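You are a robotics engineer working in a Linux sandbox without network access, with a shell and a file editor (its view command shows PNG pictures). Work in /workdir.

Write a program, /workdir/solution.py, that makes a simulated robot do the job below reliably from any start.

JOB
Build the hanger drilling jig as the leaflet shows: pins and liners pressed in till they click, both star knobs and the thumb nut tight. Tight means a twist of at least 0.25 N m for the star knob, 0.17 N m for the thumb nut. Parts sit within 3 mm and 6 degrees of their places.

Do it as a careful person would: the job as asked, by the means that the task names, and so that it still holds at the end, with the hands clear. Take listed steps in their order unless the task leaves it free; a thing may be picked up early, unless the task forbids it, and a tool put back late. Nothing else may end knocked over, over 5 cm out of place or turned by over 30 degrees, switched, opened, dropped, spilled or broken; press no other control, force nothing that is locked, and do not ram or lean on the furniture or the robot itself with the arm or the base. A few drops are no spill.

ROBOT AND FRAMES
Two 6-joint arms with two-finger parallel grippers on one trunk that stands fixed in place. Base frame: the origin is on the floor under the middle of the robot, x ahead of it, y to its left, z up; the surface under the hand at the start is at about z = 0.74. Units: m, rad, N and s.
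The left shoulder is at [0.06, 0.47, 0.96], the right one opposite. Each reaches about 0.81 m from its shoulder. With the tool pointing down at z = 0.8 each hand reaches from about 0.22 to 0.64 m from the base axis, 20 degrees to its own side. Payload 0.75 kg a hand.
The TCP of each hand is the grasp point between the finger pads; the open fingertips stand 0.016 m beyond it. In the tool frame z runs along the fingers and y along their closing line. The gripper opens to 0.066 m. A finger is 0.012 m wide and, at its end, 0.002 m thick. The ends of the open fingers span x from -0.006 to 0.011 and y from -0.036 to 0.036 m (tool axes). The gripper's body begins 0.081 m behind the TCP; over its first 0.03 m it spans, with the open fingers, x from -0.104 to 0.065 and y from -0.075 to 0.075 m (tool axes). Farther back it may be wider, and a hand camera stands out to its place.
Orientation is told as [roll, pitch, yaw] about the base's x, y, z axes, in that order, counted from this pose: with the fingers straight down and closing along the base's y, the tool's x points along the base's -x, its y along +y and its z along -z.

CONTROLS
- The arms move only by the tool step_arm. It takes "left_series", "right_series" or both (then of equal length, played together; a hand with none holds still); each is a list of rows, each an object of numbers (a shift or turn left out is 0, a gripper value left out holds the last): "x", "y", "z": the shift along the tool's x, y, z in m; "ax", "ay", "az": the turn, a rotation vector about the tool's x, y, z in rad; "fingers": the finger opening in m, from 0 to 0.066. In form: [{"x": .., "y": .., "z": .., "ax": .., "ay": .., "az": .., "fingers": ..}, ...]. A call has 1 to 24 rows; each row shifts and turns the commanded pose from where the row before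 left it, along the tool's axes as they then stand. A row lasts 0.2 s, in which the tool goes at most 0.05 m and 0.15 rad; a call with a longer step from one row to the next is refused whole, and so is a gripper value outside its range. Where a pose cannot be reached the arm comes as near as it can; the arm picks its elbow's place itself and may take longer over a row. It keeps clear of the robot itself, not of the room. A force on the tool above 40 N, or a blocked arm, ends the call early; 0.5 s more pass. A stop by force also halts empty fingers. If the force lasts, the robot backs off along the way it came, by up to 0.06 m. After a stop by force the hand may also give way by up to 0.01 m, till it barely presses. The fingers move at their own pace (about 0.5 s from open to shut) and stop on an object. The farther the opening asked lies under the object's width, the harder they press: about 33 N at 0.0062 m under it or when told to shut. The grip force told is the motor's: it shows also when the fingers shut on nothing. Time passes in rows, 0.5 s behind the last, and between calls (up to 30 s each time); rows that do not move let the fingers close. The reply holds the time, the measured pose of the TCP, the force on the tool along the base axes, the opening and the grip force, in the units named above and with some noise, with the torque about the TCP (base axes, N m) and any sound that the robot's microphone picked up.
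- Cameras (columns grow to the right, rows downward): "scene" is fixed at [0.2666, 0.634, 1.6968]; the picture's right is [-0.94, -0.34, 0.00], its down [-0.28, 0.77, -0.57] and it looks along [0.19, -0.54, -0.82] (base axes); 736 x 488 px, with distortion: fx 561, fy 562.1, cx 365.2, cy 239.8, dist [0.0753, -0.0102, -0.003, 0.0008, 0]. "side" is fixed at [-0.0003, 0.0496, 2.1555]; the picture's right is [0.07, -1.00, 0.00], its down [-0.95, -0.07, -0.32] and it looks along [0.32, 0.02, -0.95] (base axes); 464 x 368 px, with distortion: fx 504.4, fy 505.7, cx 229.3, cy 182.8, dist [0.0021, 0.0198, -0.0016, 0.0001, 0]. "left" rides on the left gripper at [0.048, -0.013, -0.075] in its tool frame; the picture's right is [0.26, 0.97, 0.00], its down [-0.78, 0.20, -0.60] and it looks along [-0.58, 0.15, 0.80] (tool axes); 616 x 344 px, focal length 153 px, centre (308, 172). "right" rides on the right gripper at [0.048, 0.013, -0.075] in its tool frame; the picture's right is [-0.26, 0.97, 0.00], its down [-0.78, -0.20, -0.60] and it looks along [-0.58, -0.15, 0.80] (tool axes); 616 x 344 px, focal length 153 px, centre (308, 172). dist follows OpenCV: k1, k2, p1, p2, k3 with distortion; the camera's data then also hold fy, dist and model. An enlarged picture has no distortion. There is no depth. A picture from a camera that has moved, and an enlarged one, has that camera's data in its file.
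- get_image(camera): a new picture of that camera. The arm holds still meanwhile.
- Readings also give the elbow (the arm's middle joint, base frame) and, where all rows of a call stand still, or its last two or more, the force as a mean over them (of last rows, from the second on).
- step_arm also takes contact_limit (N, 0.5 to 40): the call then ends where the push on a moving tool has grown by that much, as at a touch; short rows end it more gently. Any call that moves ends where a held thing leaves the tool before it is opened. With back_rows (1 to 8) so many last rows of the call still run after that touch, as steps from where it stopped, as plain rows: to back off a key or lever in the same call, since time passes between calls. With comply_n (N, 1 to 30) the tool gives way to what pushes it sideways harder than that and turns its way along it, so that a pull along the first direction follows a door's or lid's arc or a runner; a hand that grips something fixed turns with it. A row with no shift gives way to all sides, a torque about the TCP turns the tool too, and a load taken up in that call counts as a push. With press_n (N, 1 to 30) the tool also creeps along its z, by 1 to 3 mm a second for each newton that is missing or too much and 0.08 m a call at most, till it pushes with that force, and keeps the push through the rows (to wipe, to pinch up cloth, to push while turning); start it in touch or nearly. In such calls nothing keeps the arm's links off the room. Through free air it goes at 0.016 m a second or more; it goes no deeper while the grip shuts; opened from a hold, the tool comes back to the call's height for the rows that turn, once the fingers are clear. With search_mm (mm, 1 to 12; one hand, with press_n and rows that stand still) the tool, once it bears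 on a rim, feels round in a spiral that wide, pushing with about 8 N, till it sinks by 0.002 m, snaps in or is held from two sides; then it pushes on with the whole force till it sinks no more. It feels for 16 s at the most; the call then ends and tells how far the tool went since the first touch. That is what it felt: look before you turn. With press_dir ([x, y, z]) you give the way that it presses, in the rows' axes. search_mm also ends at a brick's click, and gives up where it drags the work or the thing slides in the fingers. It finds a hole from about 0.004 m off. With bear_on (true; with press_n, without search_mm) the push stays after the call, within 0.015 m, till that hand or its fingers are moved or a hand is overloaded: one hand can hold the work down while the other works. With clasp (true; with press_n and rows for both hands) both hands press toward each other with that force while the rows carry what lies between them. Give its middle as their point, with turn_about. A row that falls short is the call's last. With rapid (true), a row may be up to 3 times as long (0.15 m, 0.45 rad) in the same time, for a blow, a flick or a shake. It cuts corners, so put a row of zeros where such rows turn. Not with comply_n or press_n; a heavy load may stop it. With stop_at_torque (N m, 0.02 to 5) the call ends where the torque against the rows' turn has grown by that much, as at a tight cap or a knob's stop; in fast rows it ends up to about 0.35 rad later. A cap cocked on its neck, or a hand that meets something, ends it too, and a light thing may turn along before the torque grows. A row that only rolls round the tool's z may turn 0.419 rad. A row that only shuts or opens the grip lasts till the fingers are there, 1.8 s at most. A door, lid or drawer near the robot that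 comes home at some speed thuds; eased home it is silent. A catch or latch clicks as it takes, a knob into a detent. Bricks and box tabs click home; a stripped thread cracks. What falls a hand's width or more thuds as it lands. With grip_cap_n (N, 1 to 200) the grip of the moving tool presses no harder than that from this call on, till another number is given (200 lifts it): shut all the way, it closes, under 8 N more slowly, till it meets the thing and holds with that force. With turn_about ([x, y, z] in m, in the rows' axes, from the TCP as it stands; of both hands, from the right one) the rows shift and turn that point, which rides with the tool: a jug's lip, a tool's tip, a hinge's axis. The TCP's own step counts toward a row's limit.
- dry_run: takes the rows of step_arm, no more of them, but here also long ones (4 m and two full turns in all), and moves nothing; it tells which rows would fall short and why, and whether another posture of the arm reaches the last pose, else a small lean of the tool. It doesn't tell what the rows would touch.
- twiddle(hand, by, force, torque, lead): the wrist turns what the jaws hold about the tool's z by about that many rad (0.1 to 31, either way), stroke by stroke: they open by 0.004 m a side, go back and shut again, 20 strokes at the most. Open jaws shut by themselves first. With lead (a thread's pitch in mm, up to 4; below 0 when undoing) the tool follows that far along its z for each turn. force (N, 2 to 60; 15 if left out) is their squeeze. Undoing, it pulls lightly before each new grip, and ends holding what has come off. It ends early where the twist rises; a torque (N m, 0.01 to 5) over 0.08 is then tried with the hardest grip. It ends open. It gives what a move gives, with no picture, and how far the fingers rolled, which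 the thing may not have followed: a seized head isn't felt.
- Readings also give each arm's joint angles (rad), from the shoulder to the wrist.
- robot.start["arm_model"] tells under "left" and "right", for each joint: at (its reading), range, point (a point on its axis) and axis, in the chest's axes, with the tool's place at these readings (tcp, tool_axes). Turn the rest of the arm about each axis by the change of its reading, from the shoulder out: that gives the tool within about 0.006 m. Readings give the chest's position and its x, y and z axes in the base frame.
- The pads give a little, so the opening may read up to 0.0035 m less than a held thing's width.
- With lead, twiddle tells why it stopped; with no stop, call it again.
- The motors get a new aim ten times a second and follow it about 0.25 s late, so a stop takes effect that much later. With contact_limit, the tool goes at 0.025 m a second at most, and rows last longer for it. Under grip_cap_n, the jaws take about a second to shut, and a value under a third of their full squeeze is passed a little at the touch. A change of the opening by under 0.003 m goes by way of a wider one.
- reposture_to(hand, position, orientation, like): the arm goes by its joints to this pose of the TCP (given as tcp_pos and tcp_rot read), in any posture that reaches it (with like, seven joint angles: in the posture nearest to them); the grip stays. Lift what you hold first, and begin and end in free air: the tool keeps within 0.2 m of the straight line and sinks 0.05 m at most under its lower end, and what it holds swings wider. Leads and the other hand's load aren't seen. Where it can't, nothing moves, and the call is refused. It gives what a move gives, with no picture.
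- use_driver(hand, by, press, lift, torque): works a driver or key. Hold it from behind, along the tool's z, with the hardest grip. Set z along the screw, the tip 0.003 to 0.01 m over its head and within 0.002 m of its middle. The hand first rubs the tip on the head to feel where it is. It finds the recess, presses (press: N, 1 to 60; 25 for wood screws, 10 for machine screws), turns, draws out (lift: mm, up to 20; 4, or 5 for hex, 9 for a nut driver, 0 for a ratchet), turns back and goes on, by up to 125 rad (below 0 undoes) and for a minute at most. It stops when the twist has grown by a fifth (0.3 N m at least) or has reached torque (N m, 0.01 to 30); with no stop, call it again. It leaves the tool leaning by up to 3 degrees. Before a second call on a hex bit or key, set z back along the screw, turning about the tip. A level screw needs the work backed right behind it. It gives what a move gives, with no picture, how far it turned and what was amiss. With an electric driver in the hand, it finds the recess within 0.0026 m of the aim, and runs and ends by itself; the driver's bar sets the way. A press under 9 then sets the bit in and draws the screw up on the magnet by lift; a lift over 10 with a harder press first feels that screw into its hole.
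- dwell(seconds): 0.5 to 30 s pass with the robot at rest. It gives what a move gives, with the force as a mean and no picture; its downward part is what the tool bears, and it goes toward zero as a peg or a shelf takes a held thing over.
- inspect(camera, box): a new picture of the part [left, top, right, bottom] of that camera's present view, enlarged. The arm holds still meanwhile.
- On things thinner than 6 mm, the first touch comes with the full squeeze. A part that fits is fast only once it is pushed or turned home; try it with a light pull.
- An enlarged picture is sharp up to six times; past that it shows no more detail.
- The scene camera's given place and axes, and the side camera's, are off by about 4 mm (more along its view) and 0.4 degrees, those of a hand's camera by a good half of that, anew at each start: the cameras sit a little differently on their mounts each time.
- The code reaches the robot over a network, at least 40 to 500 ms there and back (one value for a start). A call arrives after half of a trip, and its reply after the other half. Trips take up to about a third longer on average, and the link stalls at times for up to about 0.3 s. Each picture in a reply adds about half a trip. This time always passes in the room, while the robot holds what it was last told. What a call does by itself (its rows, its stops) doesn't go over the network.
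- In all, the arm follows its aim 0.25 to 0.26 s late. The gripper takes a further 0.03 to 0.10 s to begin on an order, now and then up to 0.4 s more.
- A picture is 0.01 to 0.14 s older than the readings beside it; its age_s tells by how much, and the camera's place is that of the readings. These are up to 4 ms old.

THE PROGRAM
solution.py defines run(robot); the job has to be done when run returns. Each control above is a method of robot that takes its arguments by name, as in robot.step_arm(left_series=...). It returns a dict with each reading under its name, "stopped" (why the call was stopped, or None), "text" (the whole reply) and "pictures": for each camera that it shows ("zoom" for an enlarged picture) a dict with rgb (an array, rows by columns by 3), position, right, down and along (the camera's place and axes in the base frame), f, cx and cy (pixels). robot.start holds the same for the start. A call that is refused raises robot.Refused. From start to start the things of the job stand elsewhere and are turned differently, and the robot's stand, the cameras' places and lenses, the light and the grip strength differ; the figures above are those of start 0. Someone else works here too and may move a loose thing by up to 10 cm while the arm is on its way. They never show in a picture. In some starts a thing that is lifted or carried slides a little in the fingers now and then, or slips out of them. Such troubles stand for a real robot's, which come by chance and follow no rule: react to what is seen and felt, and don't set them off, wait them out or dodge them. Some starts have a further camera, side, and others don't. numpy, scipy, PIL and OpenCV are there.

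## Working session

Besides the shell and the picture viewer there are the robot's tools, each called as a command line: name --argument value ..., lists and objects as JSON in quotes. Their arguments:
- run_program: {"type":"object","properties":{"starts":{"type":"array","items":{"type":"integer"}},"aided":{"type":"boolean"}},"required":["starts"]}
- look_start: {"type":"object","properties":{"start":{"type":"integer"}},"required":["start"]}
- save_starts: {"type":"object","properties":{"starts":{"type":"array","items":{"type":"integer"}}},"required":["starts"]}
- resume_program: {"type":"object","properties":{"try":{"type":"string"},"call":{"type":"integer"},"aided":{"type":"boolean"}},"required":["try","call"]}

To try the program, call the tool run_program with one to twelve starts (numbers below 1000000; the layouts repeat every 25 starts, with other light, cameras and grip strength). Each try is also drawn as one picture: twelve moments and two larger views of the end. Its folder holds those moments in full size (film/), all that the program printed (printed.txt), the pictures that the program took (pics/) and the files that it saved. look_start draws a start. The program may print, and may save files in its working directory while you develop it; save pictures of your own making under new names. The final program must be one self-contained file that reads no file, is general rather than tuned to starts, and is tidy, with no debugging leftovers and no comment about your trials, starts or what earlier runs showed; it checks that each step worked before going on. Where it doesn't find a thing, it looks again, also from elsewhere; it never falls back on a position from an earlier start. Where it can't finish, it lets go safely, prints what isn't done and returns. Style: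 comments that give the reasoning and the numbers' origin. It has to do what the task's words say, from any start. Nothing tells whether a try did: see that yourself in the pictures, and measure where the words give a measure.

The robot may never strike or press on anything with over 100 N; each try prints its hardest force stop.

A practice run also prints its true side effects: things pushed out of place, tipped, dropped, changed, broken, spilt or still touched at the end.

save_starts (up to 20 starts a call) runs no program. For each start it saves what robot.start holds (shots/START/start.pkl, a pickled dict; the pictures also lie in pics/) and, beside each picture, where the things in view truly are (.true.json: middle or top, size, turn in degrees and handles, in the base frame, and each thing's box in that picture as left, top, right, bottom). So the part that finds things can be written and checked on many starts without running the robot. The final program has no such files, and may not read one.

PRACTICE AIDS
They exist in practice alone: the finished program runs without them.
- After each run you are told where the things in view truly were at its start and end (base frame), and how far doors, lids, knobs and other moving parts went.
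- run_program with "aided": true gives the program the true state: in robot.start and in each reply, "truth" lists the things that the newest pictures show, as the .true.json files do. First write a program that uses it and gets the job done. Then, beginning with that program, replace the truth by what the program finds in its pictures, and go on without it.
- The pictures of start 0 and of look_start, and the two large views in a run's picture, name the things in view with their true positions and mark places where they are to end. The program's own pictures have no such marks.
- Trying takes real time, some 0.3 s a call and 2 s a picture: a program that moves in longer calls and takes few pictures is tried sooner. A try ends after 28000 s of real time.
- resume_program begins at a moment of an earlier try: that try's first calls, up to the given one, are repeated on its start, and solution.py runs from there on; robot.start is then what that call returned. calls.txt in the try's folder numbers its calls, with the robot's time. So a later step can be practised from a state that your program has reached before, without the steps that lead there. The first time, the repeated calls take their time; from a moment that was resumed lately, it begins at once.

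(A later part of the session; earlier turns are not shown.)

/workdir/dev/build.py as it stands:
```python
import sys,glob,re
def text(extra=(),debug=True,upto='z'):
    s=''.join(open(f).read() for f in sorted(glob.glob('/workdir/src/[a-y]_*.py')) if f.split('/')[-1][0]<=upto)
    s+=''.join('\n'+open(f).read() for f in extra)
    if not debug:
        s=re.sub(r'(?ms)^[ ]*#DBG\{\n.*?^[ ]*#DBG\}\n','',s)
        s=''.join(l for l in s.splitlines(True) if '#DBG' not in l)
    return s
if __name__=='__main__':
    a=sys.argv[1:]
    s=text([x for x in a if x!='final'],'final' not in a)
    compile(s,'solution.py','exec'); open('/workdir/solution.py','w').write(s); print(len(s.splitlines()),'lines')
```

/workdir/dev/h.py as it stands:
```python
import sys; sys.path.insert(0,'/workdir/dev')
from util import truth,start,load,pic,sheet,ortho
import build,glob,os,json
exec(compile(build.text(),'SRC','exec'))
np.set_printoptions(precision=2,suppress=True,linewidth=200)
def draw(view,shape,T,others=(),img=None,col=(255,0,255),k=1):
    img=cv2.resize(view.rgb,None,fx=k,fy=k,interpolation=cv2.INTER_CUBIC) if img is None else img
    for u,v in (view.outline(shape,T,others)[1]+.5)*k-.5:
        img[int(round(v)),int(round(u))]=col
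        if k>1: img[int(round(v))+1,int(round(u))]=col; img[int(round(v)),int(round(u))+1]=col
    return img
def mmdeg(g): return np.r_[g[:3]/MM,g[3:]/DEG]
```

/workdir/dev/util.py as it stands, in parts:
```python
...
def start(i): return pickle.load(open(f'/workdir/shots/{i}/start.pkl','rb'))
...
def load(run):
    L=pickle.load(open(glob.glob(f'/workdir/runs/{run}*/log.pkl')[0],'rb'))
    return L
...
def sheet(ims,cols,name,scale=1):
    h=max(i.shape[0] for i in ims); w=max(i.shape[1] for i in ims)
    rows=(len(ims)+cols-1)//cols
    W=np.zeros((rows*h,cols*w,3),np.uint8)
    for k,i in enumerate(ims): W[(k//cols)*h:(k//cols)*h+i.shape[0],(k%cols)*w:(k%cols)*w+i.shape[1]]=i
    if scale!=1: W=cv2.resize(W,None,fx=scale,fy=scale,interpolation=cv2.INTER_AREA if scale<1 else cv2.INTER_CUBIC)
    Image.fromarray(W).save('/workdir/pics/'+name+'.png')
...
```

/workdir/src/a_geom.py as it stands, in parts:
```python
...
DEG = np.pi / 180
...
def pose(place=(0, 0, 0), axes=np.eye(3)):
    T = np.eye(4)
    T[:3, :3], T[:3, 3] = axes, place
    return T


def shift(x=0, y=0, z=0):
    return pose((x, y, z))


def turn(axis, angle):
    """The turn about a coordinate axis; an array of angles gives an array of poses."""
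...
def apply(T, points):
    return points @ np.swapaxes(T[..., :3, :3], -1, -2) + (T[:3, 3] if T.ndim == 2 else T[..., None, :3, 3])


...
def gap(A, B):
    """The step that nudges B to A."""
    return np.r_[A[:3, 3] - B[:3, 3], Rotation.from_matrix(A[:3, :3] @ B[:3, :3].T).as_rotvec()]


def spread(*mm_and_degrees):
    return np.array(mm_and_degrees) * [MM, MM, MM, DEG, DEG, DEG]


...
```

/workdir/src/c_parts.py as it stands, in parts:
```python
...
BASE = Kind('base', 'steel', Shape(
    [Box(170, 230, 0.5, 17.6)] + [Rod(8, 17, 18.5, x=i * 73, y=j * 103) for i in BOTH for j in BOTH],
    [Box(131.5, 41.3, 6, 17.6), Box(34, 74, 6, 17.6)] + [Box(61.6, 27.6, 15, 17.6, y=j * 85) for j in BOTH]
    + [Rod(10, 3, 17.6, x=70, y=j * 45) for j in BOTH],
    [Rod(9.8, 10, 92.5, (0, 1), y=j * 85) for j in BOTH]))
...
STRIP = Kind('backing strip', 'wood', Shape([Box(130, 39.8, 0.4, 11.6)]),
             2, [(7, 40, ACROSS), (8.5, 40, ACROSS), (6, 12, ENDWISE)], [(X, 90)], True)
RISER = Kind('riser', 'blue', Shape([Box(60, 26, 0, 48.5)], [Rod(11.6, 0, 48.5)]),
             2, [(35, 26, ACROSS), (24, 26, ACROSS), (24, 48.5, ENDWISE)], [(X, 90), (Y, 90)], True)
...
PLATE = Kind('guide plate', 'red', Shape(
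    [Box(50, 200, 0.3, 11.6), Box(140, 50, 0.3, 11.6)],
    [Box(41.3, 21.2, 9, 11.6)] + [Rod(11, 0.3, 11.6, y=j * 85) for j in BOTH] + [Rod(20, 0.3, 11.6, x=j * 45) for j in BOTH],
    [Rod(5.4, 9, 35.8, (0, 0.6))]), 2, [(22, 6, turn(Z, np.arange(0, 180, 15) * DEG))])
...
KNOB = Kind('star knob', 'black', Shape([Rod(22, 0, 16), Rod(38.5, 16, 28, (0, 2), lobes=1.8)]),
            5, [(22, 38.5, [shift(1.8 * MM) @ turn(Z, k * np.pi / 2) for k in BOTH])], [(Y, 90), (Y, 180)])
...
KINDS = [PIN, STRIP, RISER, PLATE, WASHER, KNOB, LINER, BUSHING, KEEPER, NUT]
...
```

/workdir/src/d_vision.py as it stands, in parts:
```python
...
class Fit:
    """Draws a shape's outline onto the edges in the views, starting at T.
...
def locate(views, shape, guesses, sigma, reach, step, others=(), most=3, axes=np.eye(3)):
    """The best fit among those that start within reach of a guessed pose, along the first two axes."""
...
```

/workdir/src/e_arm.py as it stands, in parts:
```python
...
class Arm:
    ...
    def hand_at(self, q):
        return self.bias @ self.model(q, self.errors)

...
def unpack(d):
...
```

resume_program --try "016_start2" --call 36 --aided true

```text
start 2: the program ran to its end; ended at 292 s after 205 calls; force stops 0; side effects: dj knob1 is still touched; picture: runs/018_start2/film.png
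truly, at the start (base frame, m): backing strip middle [0.324, 0.209, 0.746], turned 70.0 degrees; guide plate middle [0.532, 0.259, 0.758], turned -15.0 degrees; riser block middle [0.297, 0.369, 0.764], turned -29.0 degrees; thick washer middle [0.324, -0.042, 0.744], turned 168.0 degrees; drill bushing middle [0.336, 0.109, 0.758], turned 138.0 degrees; riser block middle [0.32, 0.285, 0.764], turned -82.0 degrees; thick washer middle [0.317, -0.207, 0.744], turned -135.0 degrees; drill bushing middle [0.331, -0.272, 0.758], turned 37.0 degrees; keeper bar middle [0.398, -0.076, 0.751], turned -11.0 degrees; stop pin middle [0.382, 0.136, 0.76], turned 83.0 degrees; star knob middle [0.514, -0.273, 0.754], turned -38.0 degrees; brass liner middle [0.4, -0.178, 0.75], turned -135.0 degrees; stop pin middle [0.483, -0.071, 0.76], turned 0.0 degrees; star knob middle [0.317, 0.017, 0.754], turned 98.0 degrees; brass liner middle [0.371, 0.005, 0.75], turned -107.0 degrees; thumb nut middle [0.324, -0.131, 0.749], turned 83.0 degrees
truly, at the end (base frame, m): backing strip middle [0.523, 0.069, 0.758], turned -90.0 degrees; guide plate middle [0.52, 0.07, 0.823], turned -90.0 degrees; riser block middle [0.52, 0.155, 0.782], turned -90.0 degrees; thick washer middle [0.521, -0.015, 0.821], turned 106.0 degrees; drill bushing middle [0.336, 0.109, 0.758], turned 138.0 degrees; riser block middle [0.519, -0.014, 0.779], turned 90.0 degrees; thick washer middle [0.521, 0.155, 0.822], turned 9.0 degrees; drill bushing middle [0.331, -0.272, 0.758], turned 37.0 degrees; keeper bar middle [0.398, -0.076, 0.751], turned -11.0 degrees; stop pin middle [0.59, 0.115, 0.766], turned 145.0 degrees; star knob middle [0.514, -0.273, 0.754], turned -38.0 degrees; brass liner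 middle [0.4, -0.178, 0.75], turned -135.0 degrees; stop pin middle [0.57, 0.031, 0.766], turned 59.0 degrees; star knob middle [0.524, 0.156, 0.847], turned 147.0 degrees; brass liner middle [0.371, 0.005, 0.75], turned -107.0 degrees; thumb nut middle [0.324, -0.131, 0.749], turned 83.0 degrees

 224.0    truth [0.519, -0.015, 0.842] 105.0 0
 225.6     enter [ 0.1 -1.3  9.3 -0.1  0.2 -0.2] F [-3.6 -4.1  2.2] M [ 0.1  0.7 -0.7] w 23.7
 226.6     down [ 0.7 -0.8 -1.2 -0.   0.1 -0.1] F [2.2 1.  6. ] M [-0.6  1.5 -0.3] w 23.7
 227.9     F4 [ 0.8 -0.7 -1.4  0.1 -0.  -0.2] F [-2.9 -3.4  6. ] M [ 2.9 -0.7  0. ] w 23.7
 228.7     eased [ 0.8 -0.5 -1.4  0.2  0.  -0.2] F [3.6 4.  0.5] M [-1.2  0.8 -0.1] w 23.7
 231.3   END jig [ 0.5  0.4 -1.2 -0.   0.2  0. ] 0.57 part [ 0.6 -0.6  0.9  0.1  0.3 -0. ] 0.78 180
 231.3    truth [0.521, -0.015, 0.821] 106.0 2
 231.3 SAVED p6
 231.3 move washer right cost 12.6 False [300. -60. 740.]
 246.8 pick washer right lean 0 q [ 0.8  0.4  2.  -0.1  0.8  0.8] seen [-0.5 -1.4 -1.  -0.1 -0.   0. ] 0.73
 250.2   gripped 23.5 33.2 off [ 0.4  0.6 -0.6  0.1 -0.  -0.1]
 251.6   place cost 0.0
 254.7   held [-0.3 -0.9  0.  -0.2 -0.3 -0. ] 0.73 162 opening 23.5
 256.4     down [ 0.   0.1 -1.8 -0.1  0.1  0.3] F [1.  1.6 5.4] M [-0.7  0.7  0.4] w 23.5
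 258.8 move washer left cost 0.6 True [526.9 143.8 815.5]
 264.4 pick washer left lean 0 q [ 1.2  1.   0.9 -0.   1.2  1.6] seen [-3.   0.5  0.5  0.  -0.1  0. ] 0.67
 267.9   gripped 23.1 32.7 off [ 0.4 -1.  -0.5 -0.1 -0.  -0.1]
 269.3   place cost 0.0
 271.5   held [ 0.   0.1  1.7 -0.1 -1.6 -0. ] 0.82 151 opening 22.7
 271.5   jig [ 1.1  0.4  0.4 -0.7  0.  -0.3] 0.70 685
 274.5   lined up [ 1.   0.5 20.2  0.1 -0.3  0.1]
 274.5    truth [0.521, 0.156, 0.839] 9.0 1
 276.1     enter [-0.4 -0.   8.5  0.2  0.2  0.2] F [-0.6  0.2  2.8] M [ 0.8  1.  -0.5] w 22.7
 277.1     down [ 0.3 -0.4  2.8 -0.2 -0.2  0.2] F [ 1.7 -1.1 10.4] M [2.3 3.7 0.4] w 22.7
 278.1     F4 [ 0.4 -0.5  2.3 -0.3 -0.3  0.2] F [-5.1  3.3  9.9] M [-0.7  1.5  1.5] w 22.7
 279.0     eased [ 0.2 -0.4  2.7 -0.2 -0.4  0.1] F [-2.8  1.2 -1. ] M [-0.2 -0.6  0.1] w 22.7
 281.2   END jig [ 0.1 -0.  -0.2  0.3  0.1  0.1] 0.59 part [ 0.2 -0.7  3.9  0.2 -0.  -0. ] 0.69 183
 281.2    truth [0.521, 0.155, 0.822] 9.0 2
 281.2 SAVED p7
 281.2 move star knob left cost 0.0 True [526.9 143.8 823.5]
 284.1 pick star knob left lean 0 q [ 1.1  0.7  1.2 -0.   1.1 -0.1] seen [-5.7 -1.9  0.1 -0.2 -0.  -1.6] 0.23
 287.2   gripped 39.9 32.6 off [ 0.6  0.3  1.   0.1 -0.1 -0.2]
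 288.4   place cost 0.0
 290.6   held [ 4.   0.5 -0.8 -2.1  0.1  1.1] 0.27 209 opening 39.9
 290.6   jig [-0.4 -0.4  2.6  0.3 -0.5  0.3] 0.61 860
 292.1   lined up [-0.8 -0.1 10.6  0.   0.2 -0. ]
 292.1    truth [0.524, 0.156, 0.847] 147.0 2
 292.1 SAVED k
 292.1 real seconds 411
```

```bash
cd /workdir && cut -c1-220 runs/018_start2/printed.txt | head -130
```

```text
  51.4 move stop pin left cost 6.9 True [596.6  13.7 746.5]
  58.5 pick stop pin left lean 40 q [ 1.   0.9  1.  -0.3  0.5  0.3] seen [-1.4 -1.2 -0.7 -0.3 -0.5 -0. ] 0.59
  62.8   gripped 14.6 32.9 off [ 0.2 -0.3 -0.4 -0.1  0.  -0.1]
  64.2   place cost 2.3
  66.2   held [-1.2 -0.1 -1.8  0.7  0.4 -0.6] 0.68 149 opening 14.6
  66.2   jig [ 0.3  0.1  0.2 -0.  -0.  -0.1] 0.85 398
  69.1   lined up [ 0.9  0.  13.9 -0.1 -0.2 -0.1]
  69.1    truth [0.591, 0.025, 0.78] 10.0 1
  72.4     enter [ 2.7 -0.2 10.9 -0.1  0.   0.1] F [-10.5  10.2  12.3] M [2.1 2.1 0.1] w 14.6
  89.2    >> None ['the left tool went since the first touch: [-0.0014, 0.0014, -0.0033]']
  89.2     searched [ 3.1 -0.3  8.2 -1.9 -2.6  0.4] F [10.8 -9.   9.8] M [ 1.  -0.6  0. ] w 14.4
  91.0     down [ 4.6 -1.5  8.2 -0.5 -0.7 -0.1] F [-11.7  10.5   7.7] M [ 0.1 -0.1  0.2] w 14.4
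  92.0     F10 [ 4.5 -2.   7.8 -1.  -0.2  0.7] F [ 3.2 -1.9 14.6] M [-0.5 -0.9  0.2] w 14.4
  93.0     F16 [ 1.8 -0.4  5.2 -0.5  0.7  0.9] F [ 3.3 -2.3 18.2] M [-2.1 -2.4 -0.8] w 14.6
  94.0     F22 [-7.6  3.8 -9.6  0.9  2.9  1.4] F [-0.4  1.3 24.4] M [-1.2  1.  -0.9] w 14.7
  94.9     eased [-7.5  4.3 -8.9  1.   2.9  1.5] F [-1.5  1.1  1. ] M [ 0.9  1.  -0.1] w 14.6
  97.3   END jig [-0.2  0.2  0.3 -0.  -0.2  0.1] 0.85 part [ 0.   0.1 -0.  -0.   0.  -0. ] 0.05 155
  97.3    truth [0.571, 0.035, 0.766] 58.0 90
  97.3 SAVED p0
  97.3 move stop pin left cost 1.6 True [596.8 103.7 746.5]
 100.4 pick stop pin left lean 20 q [ 0.7  0.5  1.8  0.4  0.7 -1.4] seen [-1.2 -1.5 -1.3 -0.3 -0.   0. ] 0.63
 103.1   gripped 14.6 32.8 off [ 0.3  0.6  1.1 -0.1 -0.1 -0.2]
 104.3   place cost 0.6
 107.0   held [-0.5 -0.3  0.6  1.4  0.6 -0.5] 0.62 105 opening 14.6
 107.0   jig [-0.2 -0.  -0.   0.1  0.1  0.2] 0.73 413
 109.8   lined up [-0.   1.7 12.2  0.3 -0.   0.4]
 109.8    truth [0.59, 0.117, 0.779] 145.0 1
 111.2     enter [ 0.4 -1.   6.6  0.1  0.1 -0. ] F [-12.1   8.6   6.8] M [1.  0.4 0.3] w 14.6
 112.2     down [ 1.6 -2.   4.1 -0.4 -0.3 -0. ] F [-9.6  5.6  8.8] M [ 1.4  0.7 -0.2] w 14.6
 113.3    >> None ['heard: snap']
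 113.3     F10 [ 0.6 -1.3 -1.5 -0.2  0.   0.2] F [ 3.1 -2.4 13. ] M [-2.7 -1.6  0.3] w 14.6
 114.1     eased [ 0.2 -0.8 -1.1 -0.2  0.2  0.3] F [-11.9   9.4  -1. ] M [-1.8 -1.4 -0.3] w 14.6
 116.8   END jig [ 0.   0.1 -0.1 -0.1 -0.1 -0.2] 0.75 part [ 0.1 -0.3 -0.7  0.4 -0.2  0. ] 0.46 157
 116.8    truth [0.59, 0.115, 0.766] 145.0 2
 116.8 SAVED p1
 116.8 move backing strip left cost 8.8 True [526.7  58.8 746. ]
 119.9 pick backing strip left lean -10 q [0.8 0.5 1.9 0.1 1.  0.3] seen [-0.3  0.1 -0.4  0.   0.1 -0.4] 0.97
 124.1   gripped 38.7 33.3 off [ 0.3 -0.1 -0.3  0.1 -0.  -0.3]
 125.5   place cost 3.3
 130.3   held [-0.4  0.1  0.  -0.5 -0.   0. ] 0.96 142 opening 38.7
 130.3   jig [-0.1  0.   0.1 -0.2 -0.1 -0.1] 0.61 666
 131.6   lined up [-0.2 -0.3 14.3  0.1  0.2 -0.1]
 131.6    truth [0.521, 0.07, 0.767] -90.0 1
 133.2     enter [ 0.5 -0.2  7.5  0.1 -0.   0.1] F [-3.5  4.7  4.7] M [-0.3 -0.9  0.6] w 38.7
 134.3     down [ 0.9 -0.7  5.   0.  -0.  -0. ] F [-3.8  4.2 10.6] M [1.5 3.  0. ] w 38.7
 135.4     F4 [ 1.5 -1.3  4.9 -0.3 -0.3 -0.1] F [-0.1  1.6 10.7] M [ 1.8 -2.3 -1.2] w 38.7
 136.3     eased [ 1.3 -1.   5.3 -0.2 -0.2 -0. ] F [-7.7  7.5  0.5] M [ 0.1 -2.3  0.1] w 38.7
 138.5   END jig [-0.  -0.4  0.1  0.3 -0.1 -0.1] 0.67 part [ 0.1 -0.   1.1 -0.  -0.   0.4] 0.60 176
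 138.5    truth [0.523, 0.069, 0.758] -90.0 5
 138.5 SAVED p2
 138.5 move riser left cost 10.1 True [526.5 -26.2 755. ]
 142.5 pick riser left lean -40 q [0.4 0.5 1.8 0.3 1.4 0.3] seen [ 0.9  0.6 -0.5  0.3 -0.3 -0.3] 0.89
 146.7   gripped 25.7 32.5 off [-0.2  0.1  0.4 -0.   0.2 -0. ]
 147.9   place cost 4.2
 151.7   held [-2.   1.4  0.7  0.1 -0.4 -1.5] 0.88 178 opening 25.7
 151.7   jig [-0.1  1.   2.5  0.4 -0.3  0.6] 0.47 278
 154.5   lined up [-2.5  0.8 76.   0.1  0.6 -0.1]
 154.5    truth [0.519, -0.013, 0.859] 90.0 3
 155.9     enter [-2.7 -2.1 66.2  0.1  0.6 -0.3] F [-5.9  9.4  1.1] M [-0.2  0.8 -0.9] w 25.7
 158.3     down [-2.5 -2.8 -0.9 -0.7  0.5 -0.1] F [-0.7 -0.9  4.4] M [0.4 2.3 0.3] w 25.7
 159.3     F4 [-3.3 -2.8 -3.9 -1.5  1.   0.3] F [ 4.8 -4.8  6.1] M [-0.8 -2.  -2. ] w 25.7
 160.1     eased [-3.1 -2.6 -3.8 -1.7  1.   0.6] F [-2.   3.4  0.6] M [-1.2  0.1 -1.2] w 25.7
 162.5   END jig [-0.7 -0.5  1.8 -0.1 -0.  -0.2] 0.54 part [ 0.  -0.3 -4.7 -0.1 -0.1  0. ] 0.93 160
 162.5    truth [0.519, -0.014, 0.779] 90.0 0
 162.5 SAVED p3
 162.5 move riser left cost 1.4 True [526.9 143.8 755. ]
 166.8 pick riser left lean 0 q [ 0.4 -0.   2.4 -0.   0.7  1.5] seen [ 5.6  2.  -4.1 -0.2 -0.1 -1.2] 0.88
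 171.1   gripped 25.7 33.5 off [ 0.6  0.1 -0.2 -0.3 -0.1 -0. ]
 172.5   place cost 0.0
 175.9   held [-1.  -0.8  3.4  1.3 -1.9 -0.3] 0.74 183 opening 25.7
 175.9   jig [ 2.  -1.3 -4.  -0.4  0.2 -0.6] 0.60 671
 178.0   lined up [ 0.2 -0.7 80.7 -0.1  0.2  0.2]
 178.0    truth [0.52, 0.154, 0.861] -90.0 1
 179.6     enter [-0.4  0.3 66.7  0.   0.1  0.1] F [10.9 -7.6 -0.3] M [0.5 0.3 1.3] w 25.7
 182.0     down [ 1.4 -0.2  1.  -0.1 -0.4  0.1] F [-2.   2.2  7.7] M [ 1.5  2.  -0.3] w 25.7
 183.0     F4 [ 1.3 -0.1  0.8 -0.1 -0.3  0.1] F [-10.3   7.3   8.7] M [-1.5 -3.4  0.4] w 25.7
 183.9     eased [ 1.2 -0.   1.1 -0.1 -0.3  0.1] F [-5.6  3.8 -1.8] M [-1.6 -2.7 -0.2] w 25.7
 186.3   END jig [ 0.1  0.3  0.2 -0.   0.2  0. ] 0.65 part [ 0.2  0.3  1.3 -0.1  0.4  0.1] 0.72 233
 186.3    truth [0.52, 0.155, 0.782] -90.0 1
 186.3 SAVED p4
 186.3 move guide plate left cost 0.4 True [526.7  58.8 803.5]
 189.0 pick guide plate left lean 10 q [ 0.5  0.7  1.4 -0.2  0.9  1.1] seen [-0.1 -0.2  0.5 -0.1 -0.1 -0.7] 0.75
 194.1   gripped 5.5 33.3 off [-1.4 -0.1 -0.8 -0.1  0.1  0.1]
 195.5   place cost 0.2
 198.8   held [-0.9 -0.1  2.2  0.1 -0.1 -0.5] 0.81 407 opening 5.5
 198.8   jig [-0.7  0.1 -0.3  0.   0.1  0.1] 0.72 438
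 201.9   lined up [-0.8  1.1 32.9  0.2  0.1 -0. ]
 201.9    truth [0.519, 0.072, 0.854] -90.0 0
 203.5     enter [-0.7  0.7 18.   0.4  0.2 -0.1] F [ 2.8 -2.4  0.2] M [ 0.5 -0.2 -0.4] w 5.5
 204.7     down [ 0.5 -0.4  1.6 -0.1 -0.2 -0. ] F [ 7.5 -7.6  9.7] M [2.4 2.4 0.2] w 5.5
 205.7     F4 [ 0.4 -0.5  1.6 -0.1 -0.1  0. ] F [-3.4  2.3  9.6] M [0.1 0.3 0.2] w 5.5
 206.5     eased [ 0.2 -0.2  1.9 -0.2 -0.1  0.1] F [ 4.5 -3.5 -0.5] M [1.8 0.6 0.7] w 5.5
 208.7   END jig [ 0.5  0.2  1.  -0.   0.1 -0.1] 0.64 part [-0.4  0.3  2.1 -0.2  0.3  0. ] 0.77 645
 208.7    truth [0.52, 0.07, 0.823] -90.0 2
 208.7 SAVED p5
 208.7 move washer right cost 4.2 True [526.5 -26.2 815.5]
 214.3 pick washer right lean 25 q [ 0.9  0.6  1.6  0.5  0.8 -1.4] seen [-1.8 -0.7  0.1  0.1  0.  -0. ] 0.73
 218.6   gripped 23.7 33.1 off [-1.  -0.5 -0.6 -0.2  0.1  0.1]
 220.0   place cost 0.7
 222.6   held [ 0.6 -0.8 -0.1  0.1  0.2 -0.1] 0.80 152 opening 23.7
 222.6   jig [-1.  -0.2  1.8  0.  -0.  -0.3] 0.68 1228
 224.0   lined up [ 0.1 -0.4 20.6  0.2  0.2 -0.2]
 224.0    truth [0.519, -0.015, 0.842] 105.0 0
 225.6     enter [ 0.1 -1.3  9.3 -0.1  0.2 -0.2] F [-3.6 -4.1  2.2] M [ 0.1  0.7 -0.7] w 23.7
 226.6     down [ 0.7 -0.8 -1.2 -0.   0.1 -0.1] F [2.2 1.  6. ] M [-0.6  1.5 -0.3] w 23.7
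 227.9     F4 [ 0.8 -0.7 -1.4  0.1 -0.  -0.2] F [-2.9 -3.4  6. ] M [ 2.9 -0.7  0. ] w 23.7
 228.7     eased [ 0.8 -0.5 -1.4  0.2  0.  -0.2] F [3.6 4.  0.5] M [-1.2  0.8 -0.1] w 23.7
 231.3   END jig [ 0.5  0.4 -1.2 -0.   0.2  0. ] 0.57 part [ 0.6 -0.6  0.9  0.1  0.3 -0. ] 0.78 180
 231.3    truth [0.521, -0.015, 0.821] 106.0 2
 231.3 SAVED p6
 231.3 move washer right cost 12.6 False [300. -60. 740.]
 246.8 pick washer right lean 0 q [ 0.8  0.4  2.  -0.1  0.8  0.8] seen [-0.5 -1.4 -1.  -0.1 -0.   0. ] 0.73
 250.2   gripped 23.5 33.2 off [ 0.4  0.6 -0.6  0.1 -0.  -0.1]
 251.6   place cost 0.0
 254.7   held [-0.3 -0.9  0.  -0.2 -0.3 -0. ] 0.73 162 opening 23.5
 256.4     down [ 0.   0.1 -1.8 -0.1  0.1  0.3] F [1.  1.6 5.4] M [-0.7  0.7  0.4] w 23.5
 258.8 move washer left cost 0.6 True [526.9 143.8 815.5]
 264.4 pick washer left lean 0 q [ 1.2  1.   0.9 -0.   1.2  1.6] seen [-3.   0.5  0.5  0.  -0.1  0. ] 0.67
 267.9   gripped 23.1 32.7 off [ 0.4 -1.  -0.5 -0.1 -0.  -0.1]
 269.3   place cost 0.0
 271.5   held [ 0.   0.1  1.7 -0.1 -1.6 -0. ] 0.82 151 opening 22.7
 271.5   jig [ 1.1  0.4  0.4 -0.7  0.  -0.3] 0.70 685
 274.5   lined up [ 1.   0.5 20.2  0.1 -0.3  0.1]
 274.5    truth [0.521, 0.156, 0.839] 9.0 1
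 276.1     enter [-0.4 -0.   8.5  0.2  0.2  0.2] F [-0.6  0.2  2.8] M [ 0.8  1.  -0.5] w 22.7
 277.1     down [ 0.3 -0.4  2.8 -0.2 -0.2  0.2] F [ 1.7 -1.1 10.4] M [2.3 3.7 0.4] w 22.7
 278.1     F4 [ 0.4 -0.5  2.3 -0.3 -0.3  0.2] F [-5.1  3.3  9.9] M [-0.7  1.5  1.5] w 22.7
 279.0     eased [ 0.2 -0.4  2.7 -0.2 -0.4  0.1] F [-2.8  1.2 -1. ] M [-0.2 -0.6  0.1] w 22.7
 281.2   END jig [ 0.1 -0.  -0.2  0.3  0.1  0.1] 0.59 part [ 0.2 -0.7  3.9  0.2 -0.  -0. ] 0.69 183
 281.2    truth [0.521, 0.155, 0.822] 9.0 2
```

View /workdir/runs/018_start2/film.png

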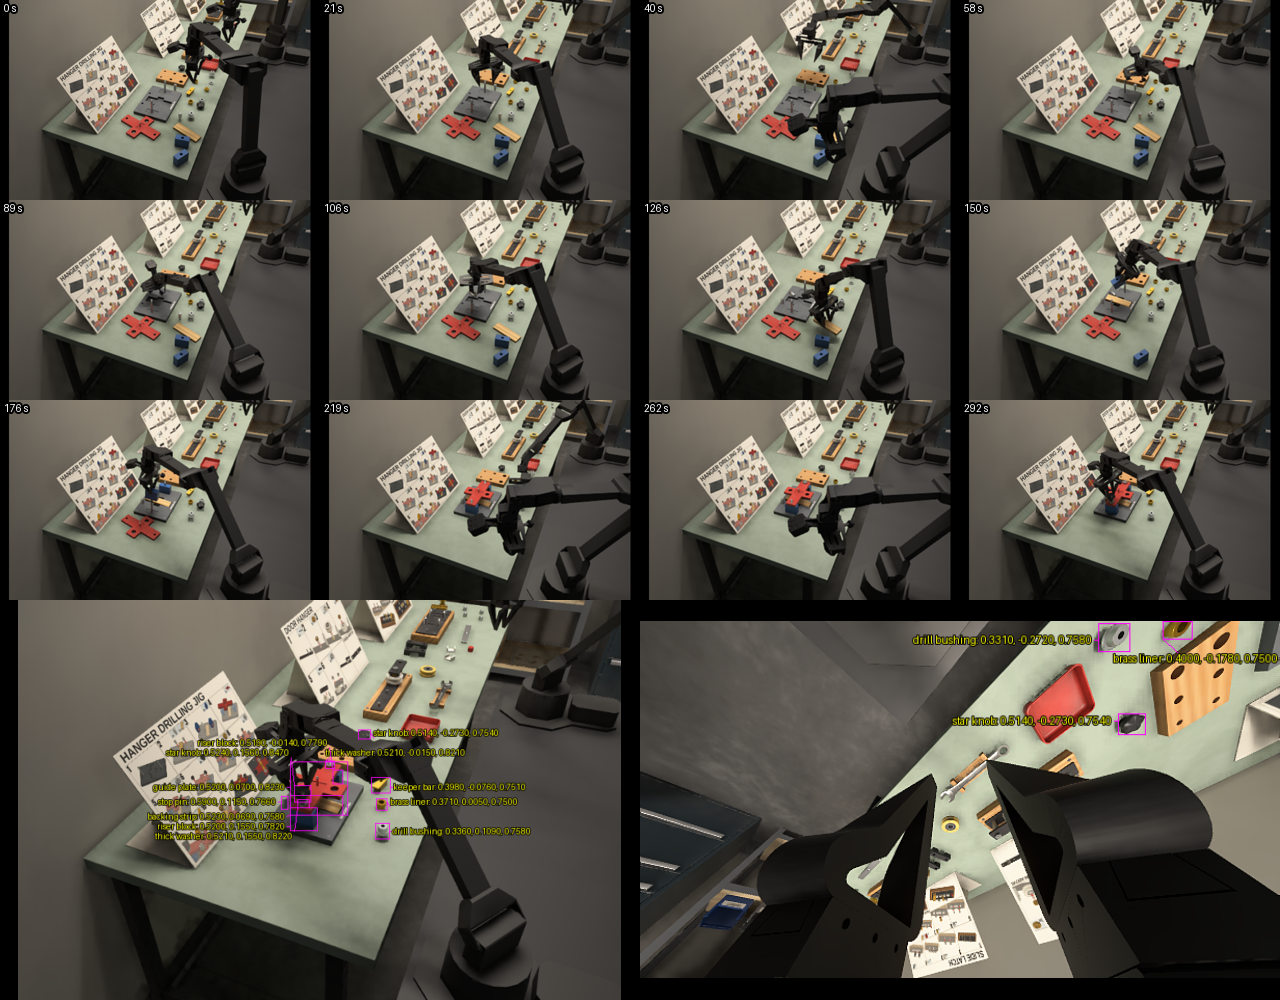

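```bash
cd /workdir && cat > /tmp/t1.py <<'E'
import sys; sys.path.insert(0,'dev')
from h import *
L=load('018'); d=pickle.load(open('runs/016_start2/s0.pkl','rb')); base=d['base']
K={k.name:k for k in KINDS}
ims=[]
for e in L:
    if e['tag'] in('jig',):
        v=unpack(e['view'])
        ims.append(draw(v,BASE.shape,e['T']))
sheet(ims,3,'a',0.8)
ims=[]
for e in L:
    if e['tag'] in('held',):
        v=unpack(e['view'])
        ims.append(draw(v,K[e['kind']].shape,e['T']))
sheet(ims,3,'b',0.8)
E
python3 /tmp/t1.py
```

```text
(no output)
```

View /workdir/pics/a.png

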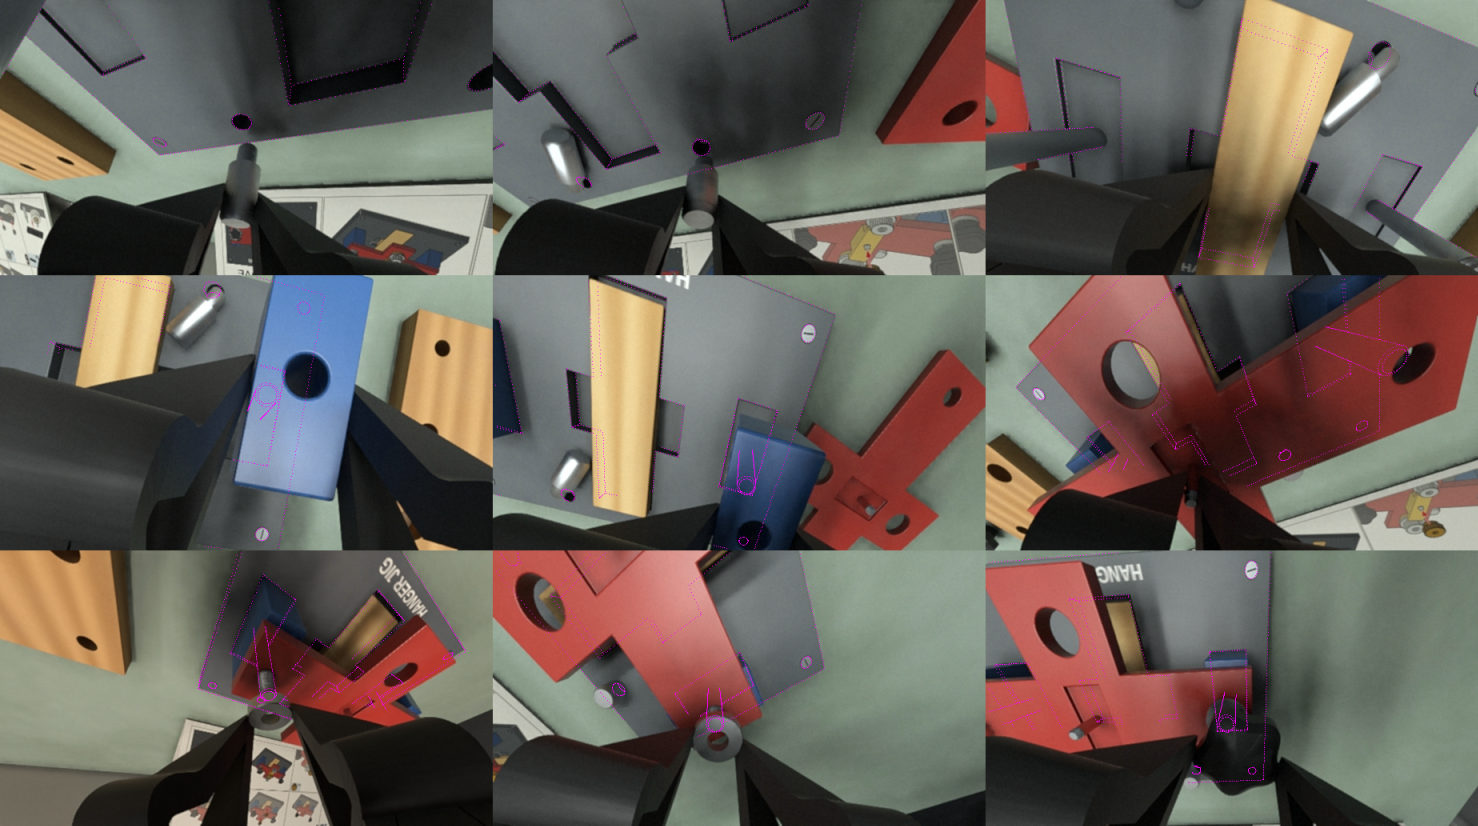

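View /workdir/pics/b.png

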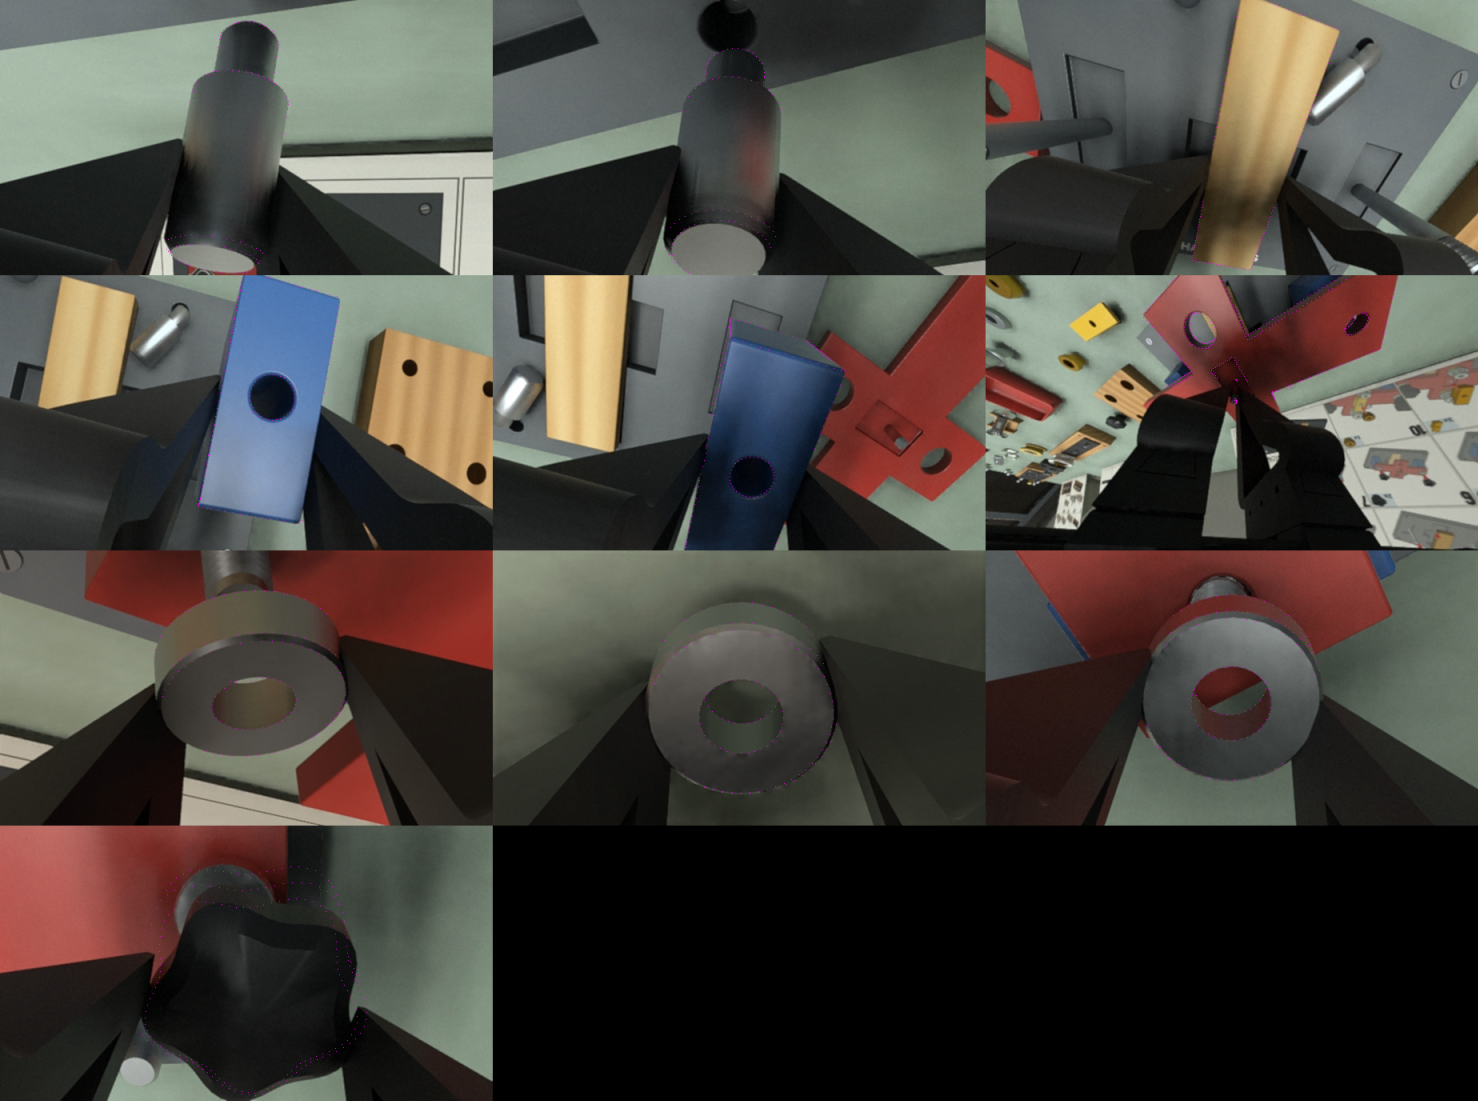

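```bash
cd /workdir && cat > /tmp/t2.py <<'E'
import sys; sys.path.insert(0,'dev')
from h import *
L=load('018'); d=pickle.load(open('runs/016_start2/s0.pkl','rb')); base=d['base']
K={k.name:k for k in KINDS}
class R: start=start(2)
arms={n:Arm(R,n) for n in('left','right')}
for a,s in zip(arms.values(),d['arms']): a.__dict__.update(s)
cur=None;held=None;S={'left':[],'right':[]}
placed=[]
true={2:(STRIP,shift(.003,-.001,.0115)@turn(Y,0)),}
for e in L:
    if e['tag']=='swing': cur=arms[e['arm']]
    if e['tag']=='held': hv=unpack(e['view']); held=(K[e['kind']].shape,inv(hv.T)@e['T'])
    if e['tag'] in('jig','end'):
        v=unpack(e['view']); 
        old=v.T; v.T=cur.hand_at(v.q)@cur.mount
        oth=[(held[0],v.T@held[1])] if e['tag']=='jig' else [(K[e['kind']].shape,v.T@inv(old)@e['T'])]
        if e['t']>140: oth.append((STRIP.shape,base@shift(z=.012)))
        if e['t']>209: oth+= [(PLATE.shape,base@shift(z=.065))]
        if e['t']>165: oth+= [(RISER.shape,base@shift(0,-.085,.015))]
        if e['t']>190: oth+= [(RISER.shape,base@shift(0,.085,.017))]
        f=locate([v],BASE.shape,[base],spread(6,6,6,1,1,1),.008,.002,oth)
        f=Fit([v],BASE.shape,f.T,spread(6,6,6,1,1,1),oth,(4,),prior=base)
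        p=pose(apply(cur.hand_at(v.q),np.array([0,0,.02])))
        J=np.eye(6); r=p[:3,3]-base[:3,3]; J[:3,3:]=-np.cross(np.eye(3),r).T*1
        print(e['tag'],'%5.0f'%e['t'],cur.name[0],v.q,mmdeg(gap(f.T@inv(base)@p,p)),'%.2f'%f.score,f.count,'sd',mmdeg(np.sqrt(np.diag(J@inv(f.weight)@J.T))))
E
python3 /tmp/t2.py
```

```text
jig    66 l [ 0.73  0.97  0.99 -0.19  0.45  0.19] [ 0.26  0.11  0.22 -0.02 -0.01 -0.06] 0.86 398 sd [0.22 0.2  0.41 0.1  0.13 0.1 ]
end    97 l [ 0.75  0.94  1.   -0.22  0.47  0.2 ] [-0.36  0.28  0.62 -0.   -0.4   0.08] 0.86 255 sd [0.28 0.18 0.49 0.12 0.18 0.11]
jig   107 l [ 0.6   0.95  0.91 -0.02  0.89 -0.07] [0.14 0.07 0.2  0.05 0.   0.1 ] 0.78 400 sd [0.27 0.14 0.48 0.14 0.23 0.06]
end   117 l [ 0.62  0.91  0.93 -0.06  0.91 -0.05] [ 0.09  0.71 -0.04 -0.4  -0.13 -0.24] 0.83 250 sd [0.55 0.15 0.9  0.15 0.35 0.09]
jig   130 l [ 0.78  1.02  0.81 -0.16  1.15 -2.38] [ 0.13 -0.32  0.23  0.11 -0.07  0.02] 0.84 462 sd [0.1  0.06 0.09 0.08 0.1  0.03]
end   138 l [ 0.78  1.    0.79 -0.16  1.19 -2.38] [-0.06 -0.61  0.32  0.26 -0.15 -0.  ] 0.77 860 sd [0.1  0.06 0.09 0.07 0.07 0.03]
jig   152 l [ 1.01  0.99  0.71 -0.66  1.07 -2.01] [-0.63  0.18  0.51 -0.17 -0.17  0.04] 0.72 154 sd [1.15 1.03 1.09 0.45 0.51 0.09]
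end   162 l [ 1.01  1.03  0.76 -0.72  1.01 -1.96] [-0.36 -0.26 -0.45 -0.33 -0.32  0.26] 0.74 372 sd [0.39 0.19 0.42 0.07 0.12 0.09]
jig   176 l [ 0.62  0.8   0.89 -0.04  1.42  0.58] [-0.18  0.49 -0.71 -0.31 -0.13  0.11] 0.82 420 sd [0.81 0.5  0.29 0.2  0.31 0.06]
end   186 l [ 0.62  0.88  0.86 -0.03  1.39  0.56] [ 0.26  0.06  0.16 -0.05  0.12  0.11] 0.79 442 sd [0.24 0.16 0.17 0.07 0.11 0.06]
jig   199 l [ 0.74  0.92  0.73 -0.02  1.29 -0.11] [ 0.51 -0.69 -0.02  0.38  0.49  0.07] 0.85 161 sd [0.66 0.62 0.64 0.29 0.29 0.08]
end   209 l [ 0.73  0.9   0.72 -0.02  1.3  -0.12] [ 0.32  0.29  0.42 -0.01  0.29  0.07] 0.74 403 sd [0.41 0.44 0.28 0.17 0.14 0.1 ]
jig   223 r [ 0.8   0.91  0.83 -0.07  0.99 -0.03] [ 0.1   0.1   0.05 -0.2   0.24 -0.  ] 0.80 477 sd [0.35 0.3  0.38 0.13 0.16 0.06]
end   231 r [ 0.8   0.89  0.82 -0.07  1.02 -0.02] [ 0.13  0.09 -0.15 -0.18  0.1   0.06] 0.70 313 sd [0.32 0.17 0.31 0.06 0.05 0.07]
jig   272 l [ 0.61  0.81  0.96 -0.03  1.33  1.34] [ 0.67  0.54 -0.17 -0.46  0.21  0.14] 0.68 213 sd [0.48 0.52 0.63 0.24 0.2  0.12]
end   281 l [0.6  0.8  0.92 0.   1.38 1.31] [ 0.12  0.24 -0.84  0.03  0.11  0.12] 0.62 173 sd [0.33 0.27 0.41 0.08 0.09 0.08]
jig   291 l [ 0.6   0.81  0.91 -0.02  1.38  0.23] [ 0.43  0.96 -0.45 -0.65  0.11  0.14] 0.81 203 sd [0.99 1.15 1.25 0.53 0.43 0.09]
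```

```bash
cd /workdir && cat dev/dims.py; cat > /tmp/t3.py <<'E'
import sys; sys.path.insert(0,'dev')
from h import *
L=load('018')+load('015')
ims=[]
for e in L:
    if e.get('kind')=='star knob' and 'view' in e:
        v=unpack(e['view']); print(e['tag'],e.keys())
        T=e.get('was',e['T'])
        f=locate([v],KNOB.shape,[T@turn(Z,a*DEG) for a in range(0,72,9)],spread(3,3,1,1,1,5),.006,.001,most=6)
        print(mmdeg(gap(f.T,T)),f.score)
        v.rgb=np.uint8(255*(v.rgb/255)**.55)
        ims.append(draw(v,KNOB.shape,f.T,k=1))
sheet(ims,2,'a',1.2)
E
python3 /tmp/t3.py
```

```text
exec(open('/workdir/dev/h.py').read())
import inspect as _i
from scipy.spatial import cKDTree
def fit_dims(make,views,T,free,dims=None,iters=6):
    D={k:p.default for k,p in _i.signature(make).parameters.items()}; D.update(dims or {})
    Ts=[T]*len(views); sig=spread(1.,1.,1.,.3,.3,1)
    for it in range(iters):
        S=make(**D); S2=[make(**{**D,k:D[k]+.004}) for k in free]
        Hs=np.eye(len(free))/1.5**2; g=np.zeros(len(free)); scs=[]
        T=Fit(views,S,T,spread(5,5,1,.3,.3,10),reaches=(12,8)).T
        for i,v in enumerate(views):
            f=Fit([v],S,T,sig,reaches=(12,6,4)); Ts[i]=f.T; scs.append(f.score)
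            P,uv,n=v.outline(S,f.T); J=v.slopes(P,n,f.T[:3,3]); le=apply(inv(f.T),v.T[:3,3]); Pl=apply(inv(f.T),P); K=[]
            for s2 in S2:
                A=np.vstack([s2.all_points,s2.edges(le)[0]]); dd,ii=cKDTree(A).query(Pl)
                K.append(np.where(dd<2e-5,((v.pixel(apply(f.T,A[ii]))-uv)*n).sum(1)/.004,0))
            K=np.array(K).T
            s,where=v.edges_across(uv,n,8); w=s*np.exp(-where**2/(2*(3.5 if it<2 else 1.5)**2)); r=(w*where).sum(1)/(w.sum(1)+1e-9); c=w.sum(1)/(w.sum(1)+.3)/4
            A=(J.T*c)@J+np.diag(sig**-2.); B=(J.T*c)@K
            Hs+=(K.T*c)@K-B.T@np.linalg.solve(A,B); g+=K.T@(c*r)-B.T@np.linalg.solve(A,J.T@(c*r)-gap(f.T,T)/sig**2)
        for k,x in zip(free,np.linalg.solve(Hs,g)): D[k]=D[k]+x
    print(make.__name__,{k:round(float(x),2) for k,x in D.items()},np.round(scs,2),mmdeg(gap(T,np.eye(4)))[:5])
    return D,Ts
def crop(v,S,T,size=390):
    uv=v.outline(S,T)[1]; c=(uv.min(0)+uv.max(0))/2; r=(uv.max(0)-uv.min(0)).max()*.6; k=size/2/r
    im=cv2.warpAffine(v.rgb,np.array([[k,0,size/2-k*c[0]],[0,k,size/2-k*c[1]]]),(size,size),flags=cv2.INTER_CUBIC)
    for u,w in (uv-c)*k+size/2: im[int(w+.5),int(u+.5)]=(255,0,255); im[int(w+.5),int(u+1.5)]=(255,0,255)
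    return im
pick dict_keys(['tag', 't', 'kind', 'view', 'T', 'was'])
[-2.87 -0.92 -2.87  0.59 -0.17 53.73] 0.590728151710086
held dict_keys(['tag', 't', 'kind', 'view', 'T', 'was'])
[ 0.76  0.86 -2.29 -0.18  1.44 55.04] 0.4720178454849029
```

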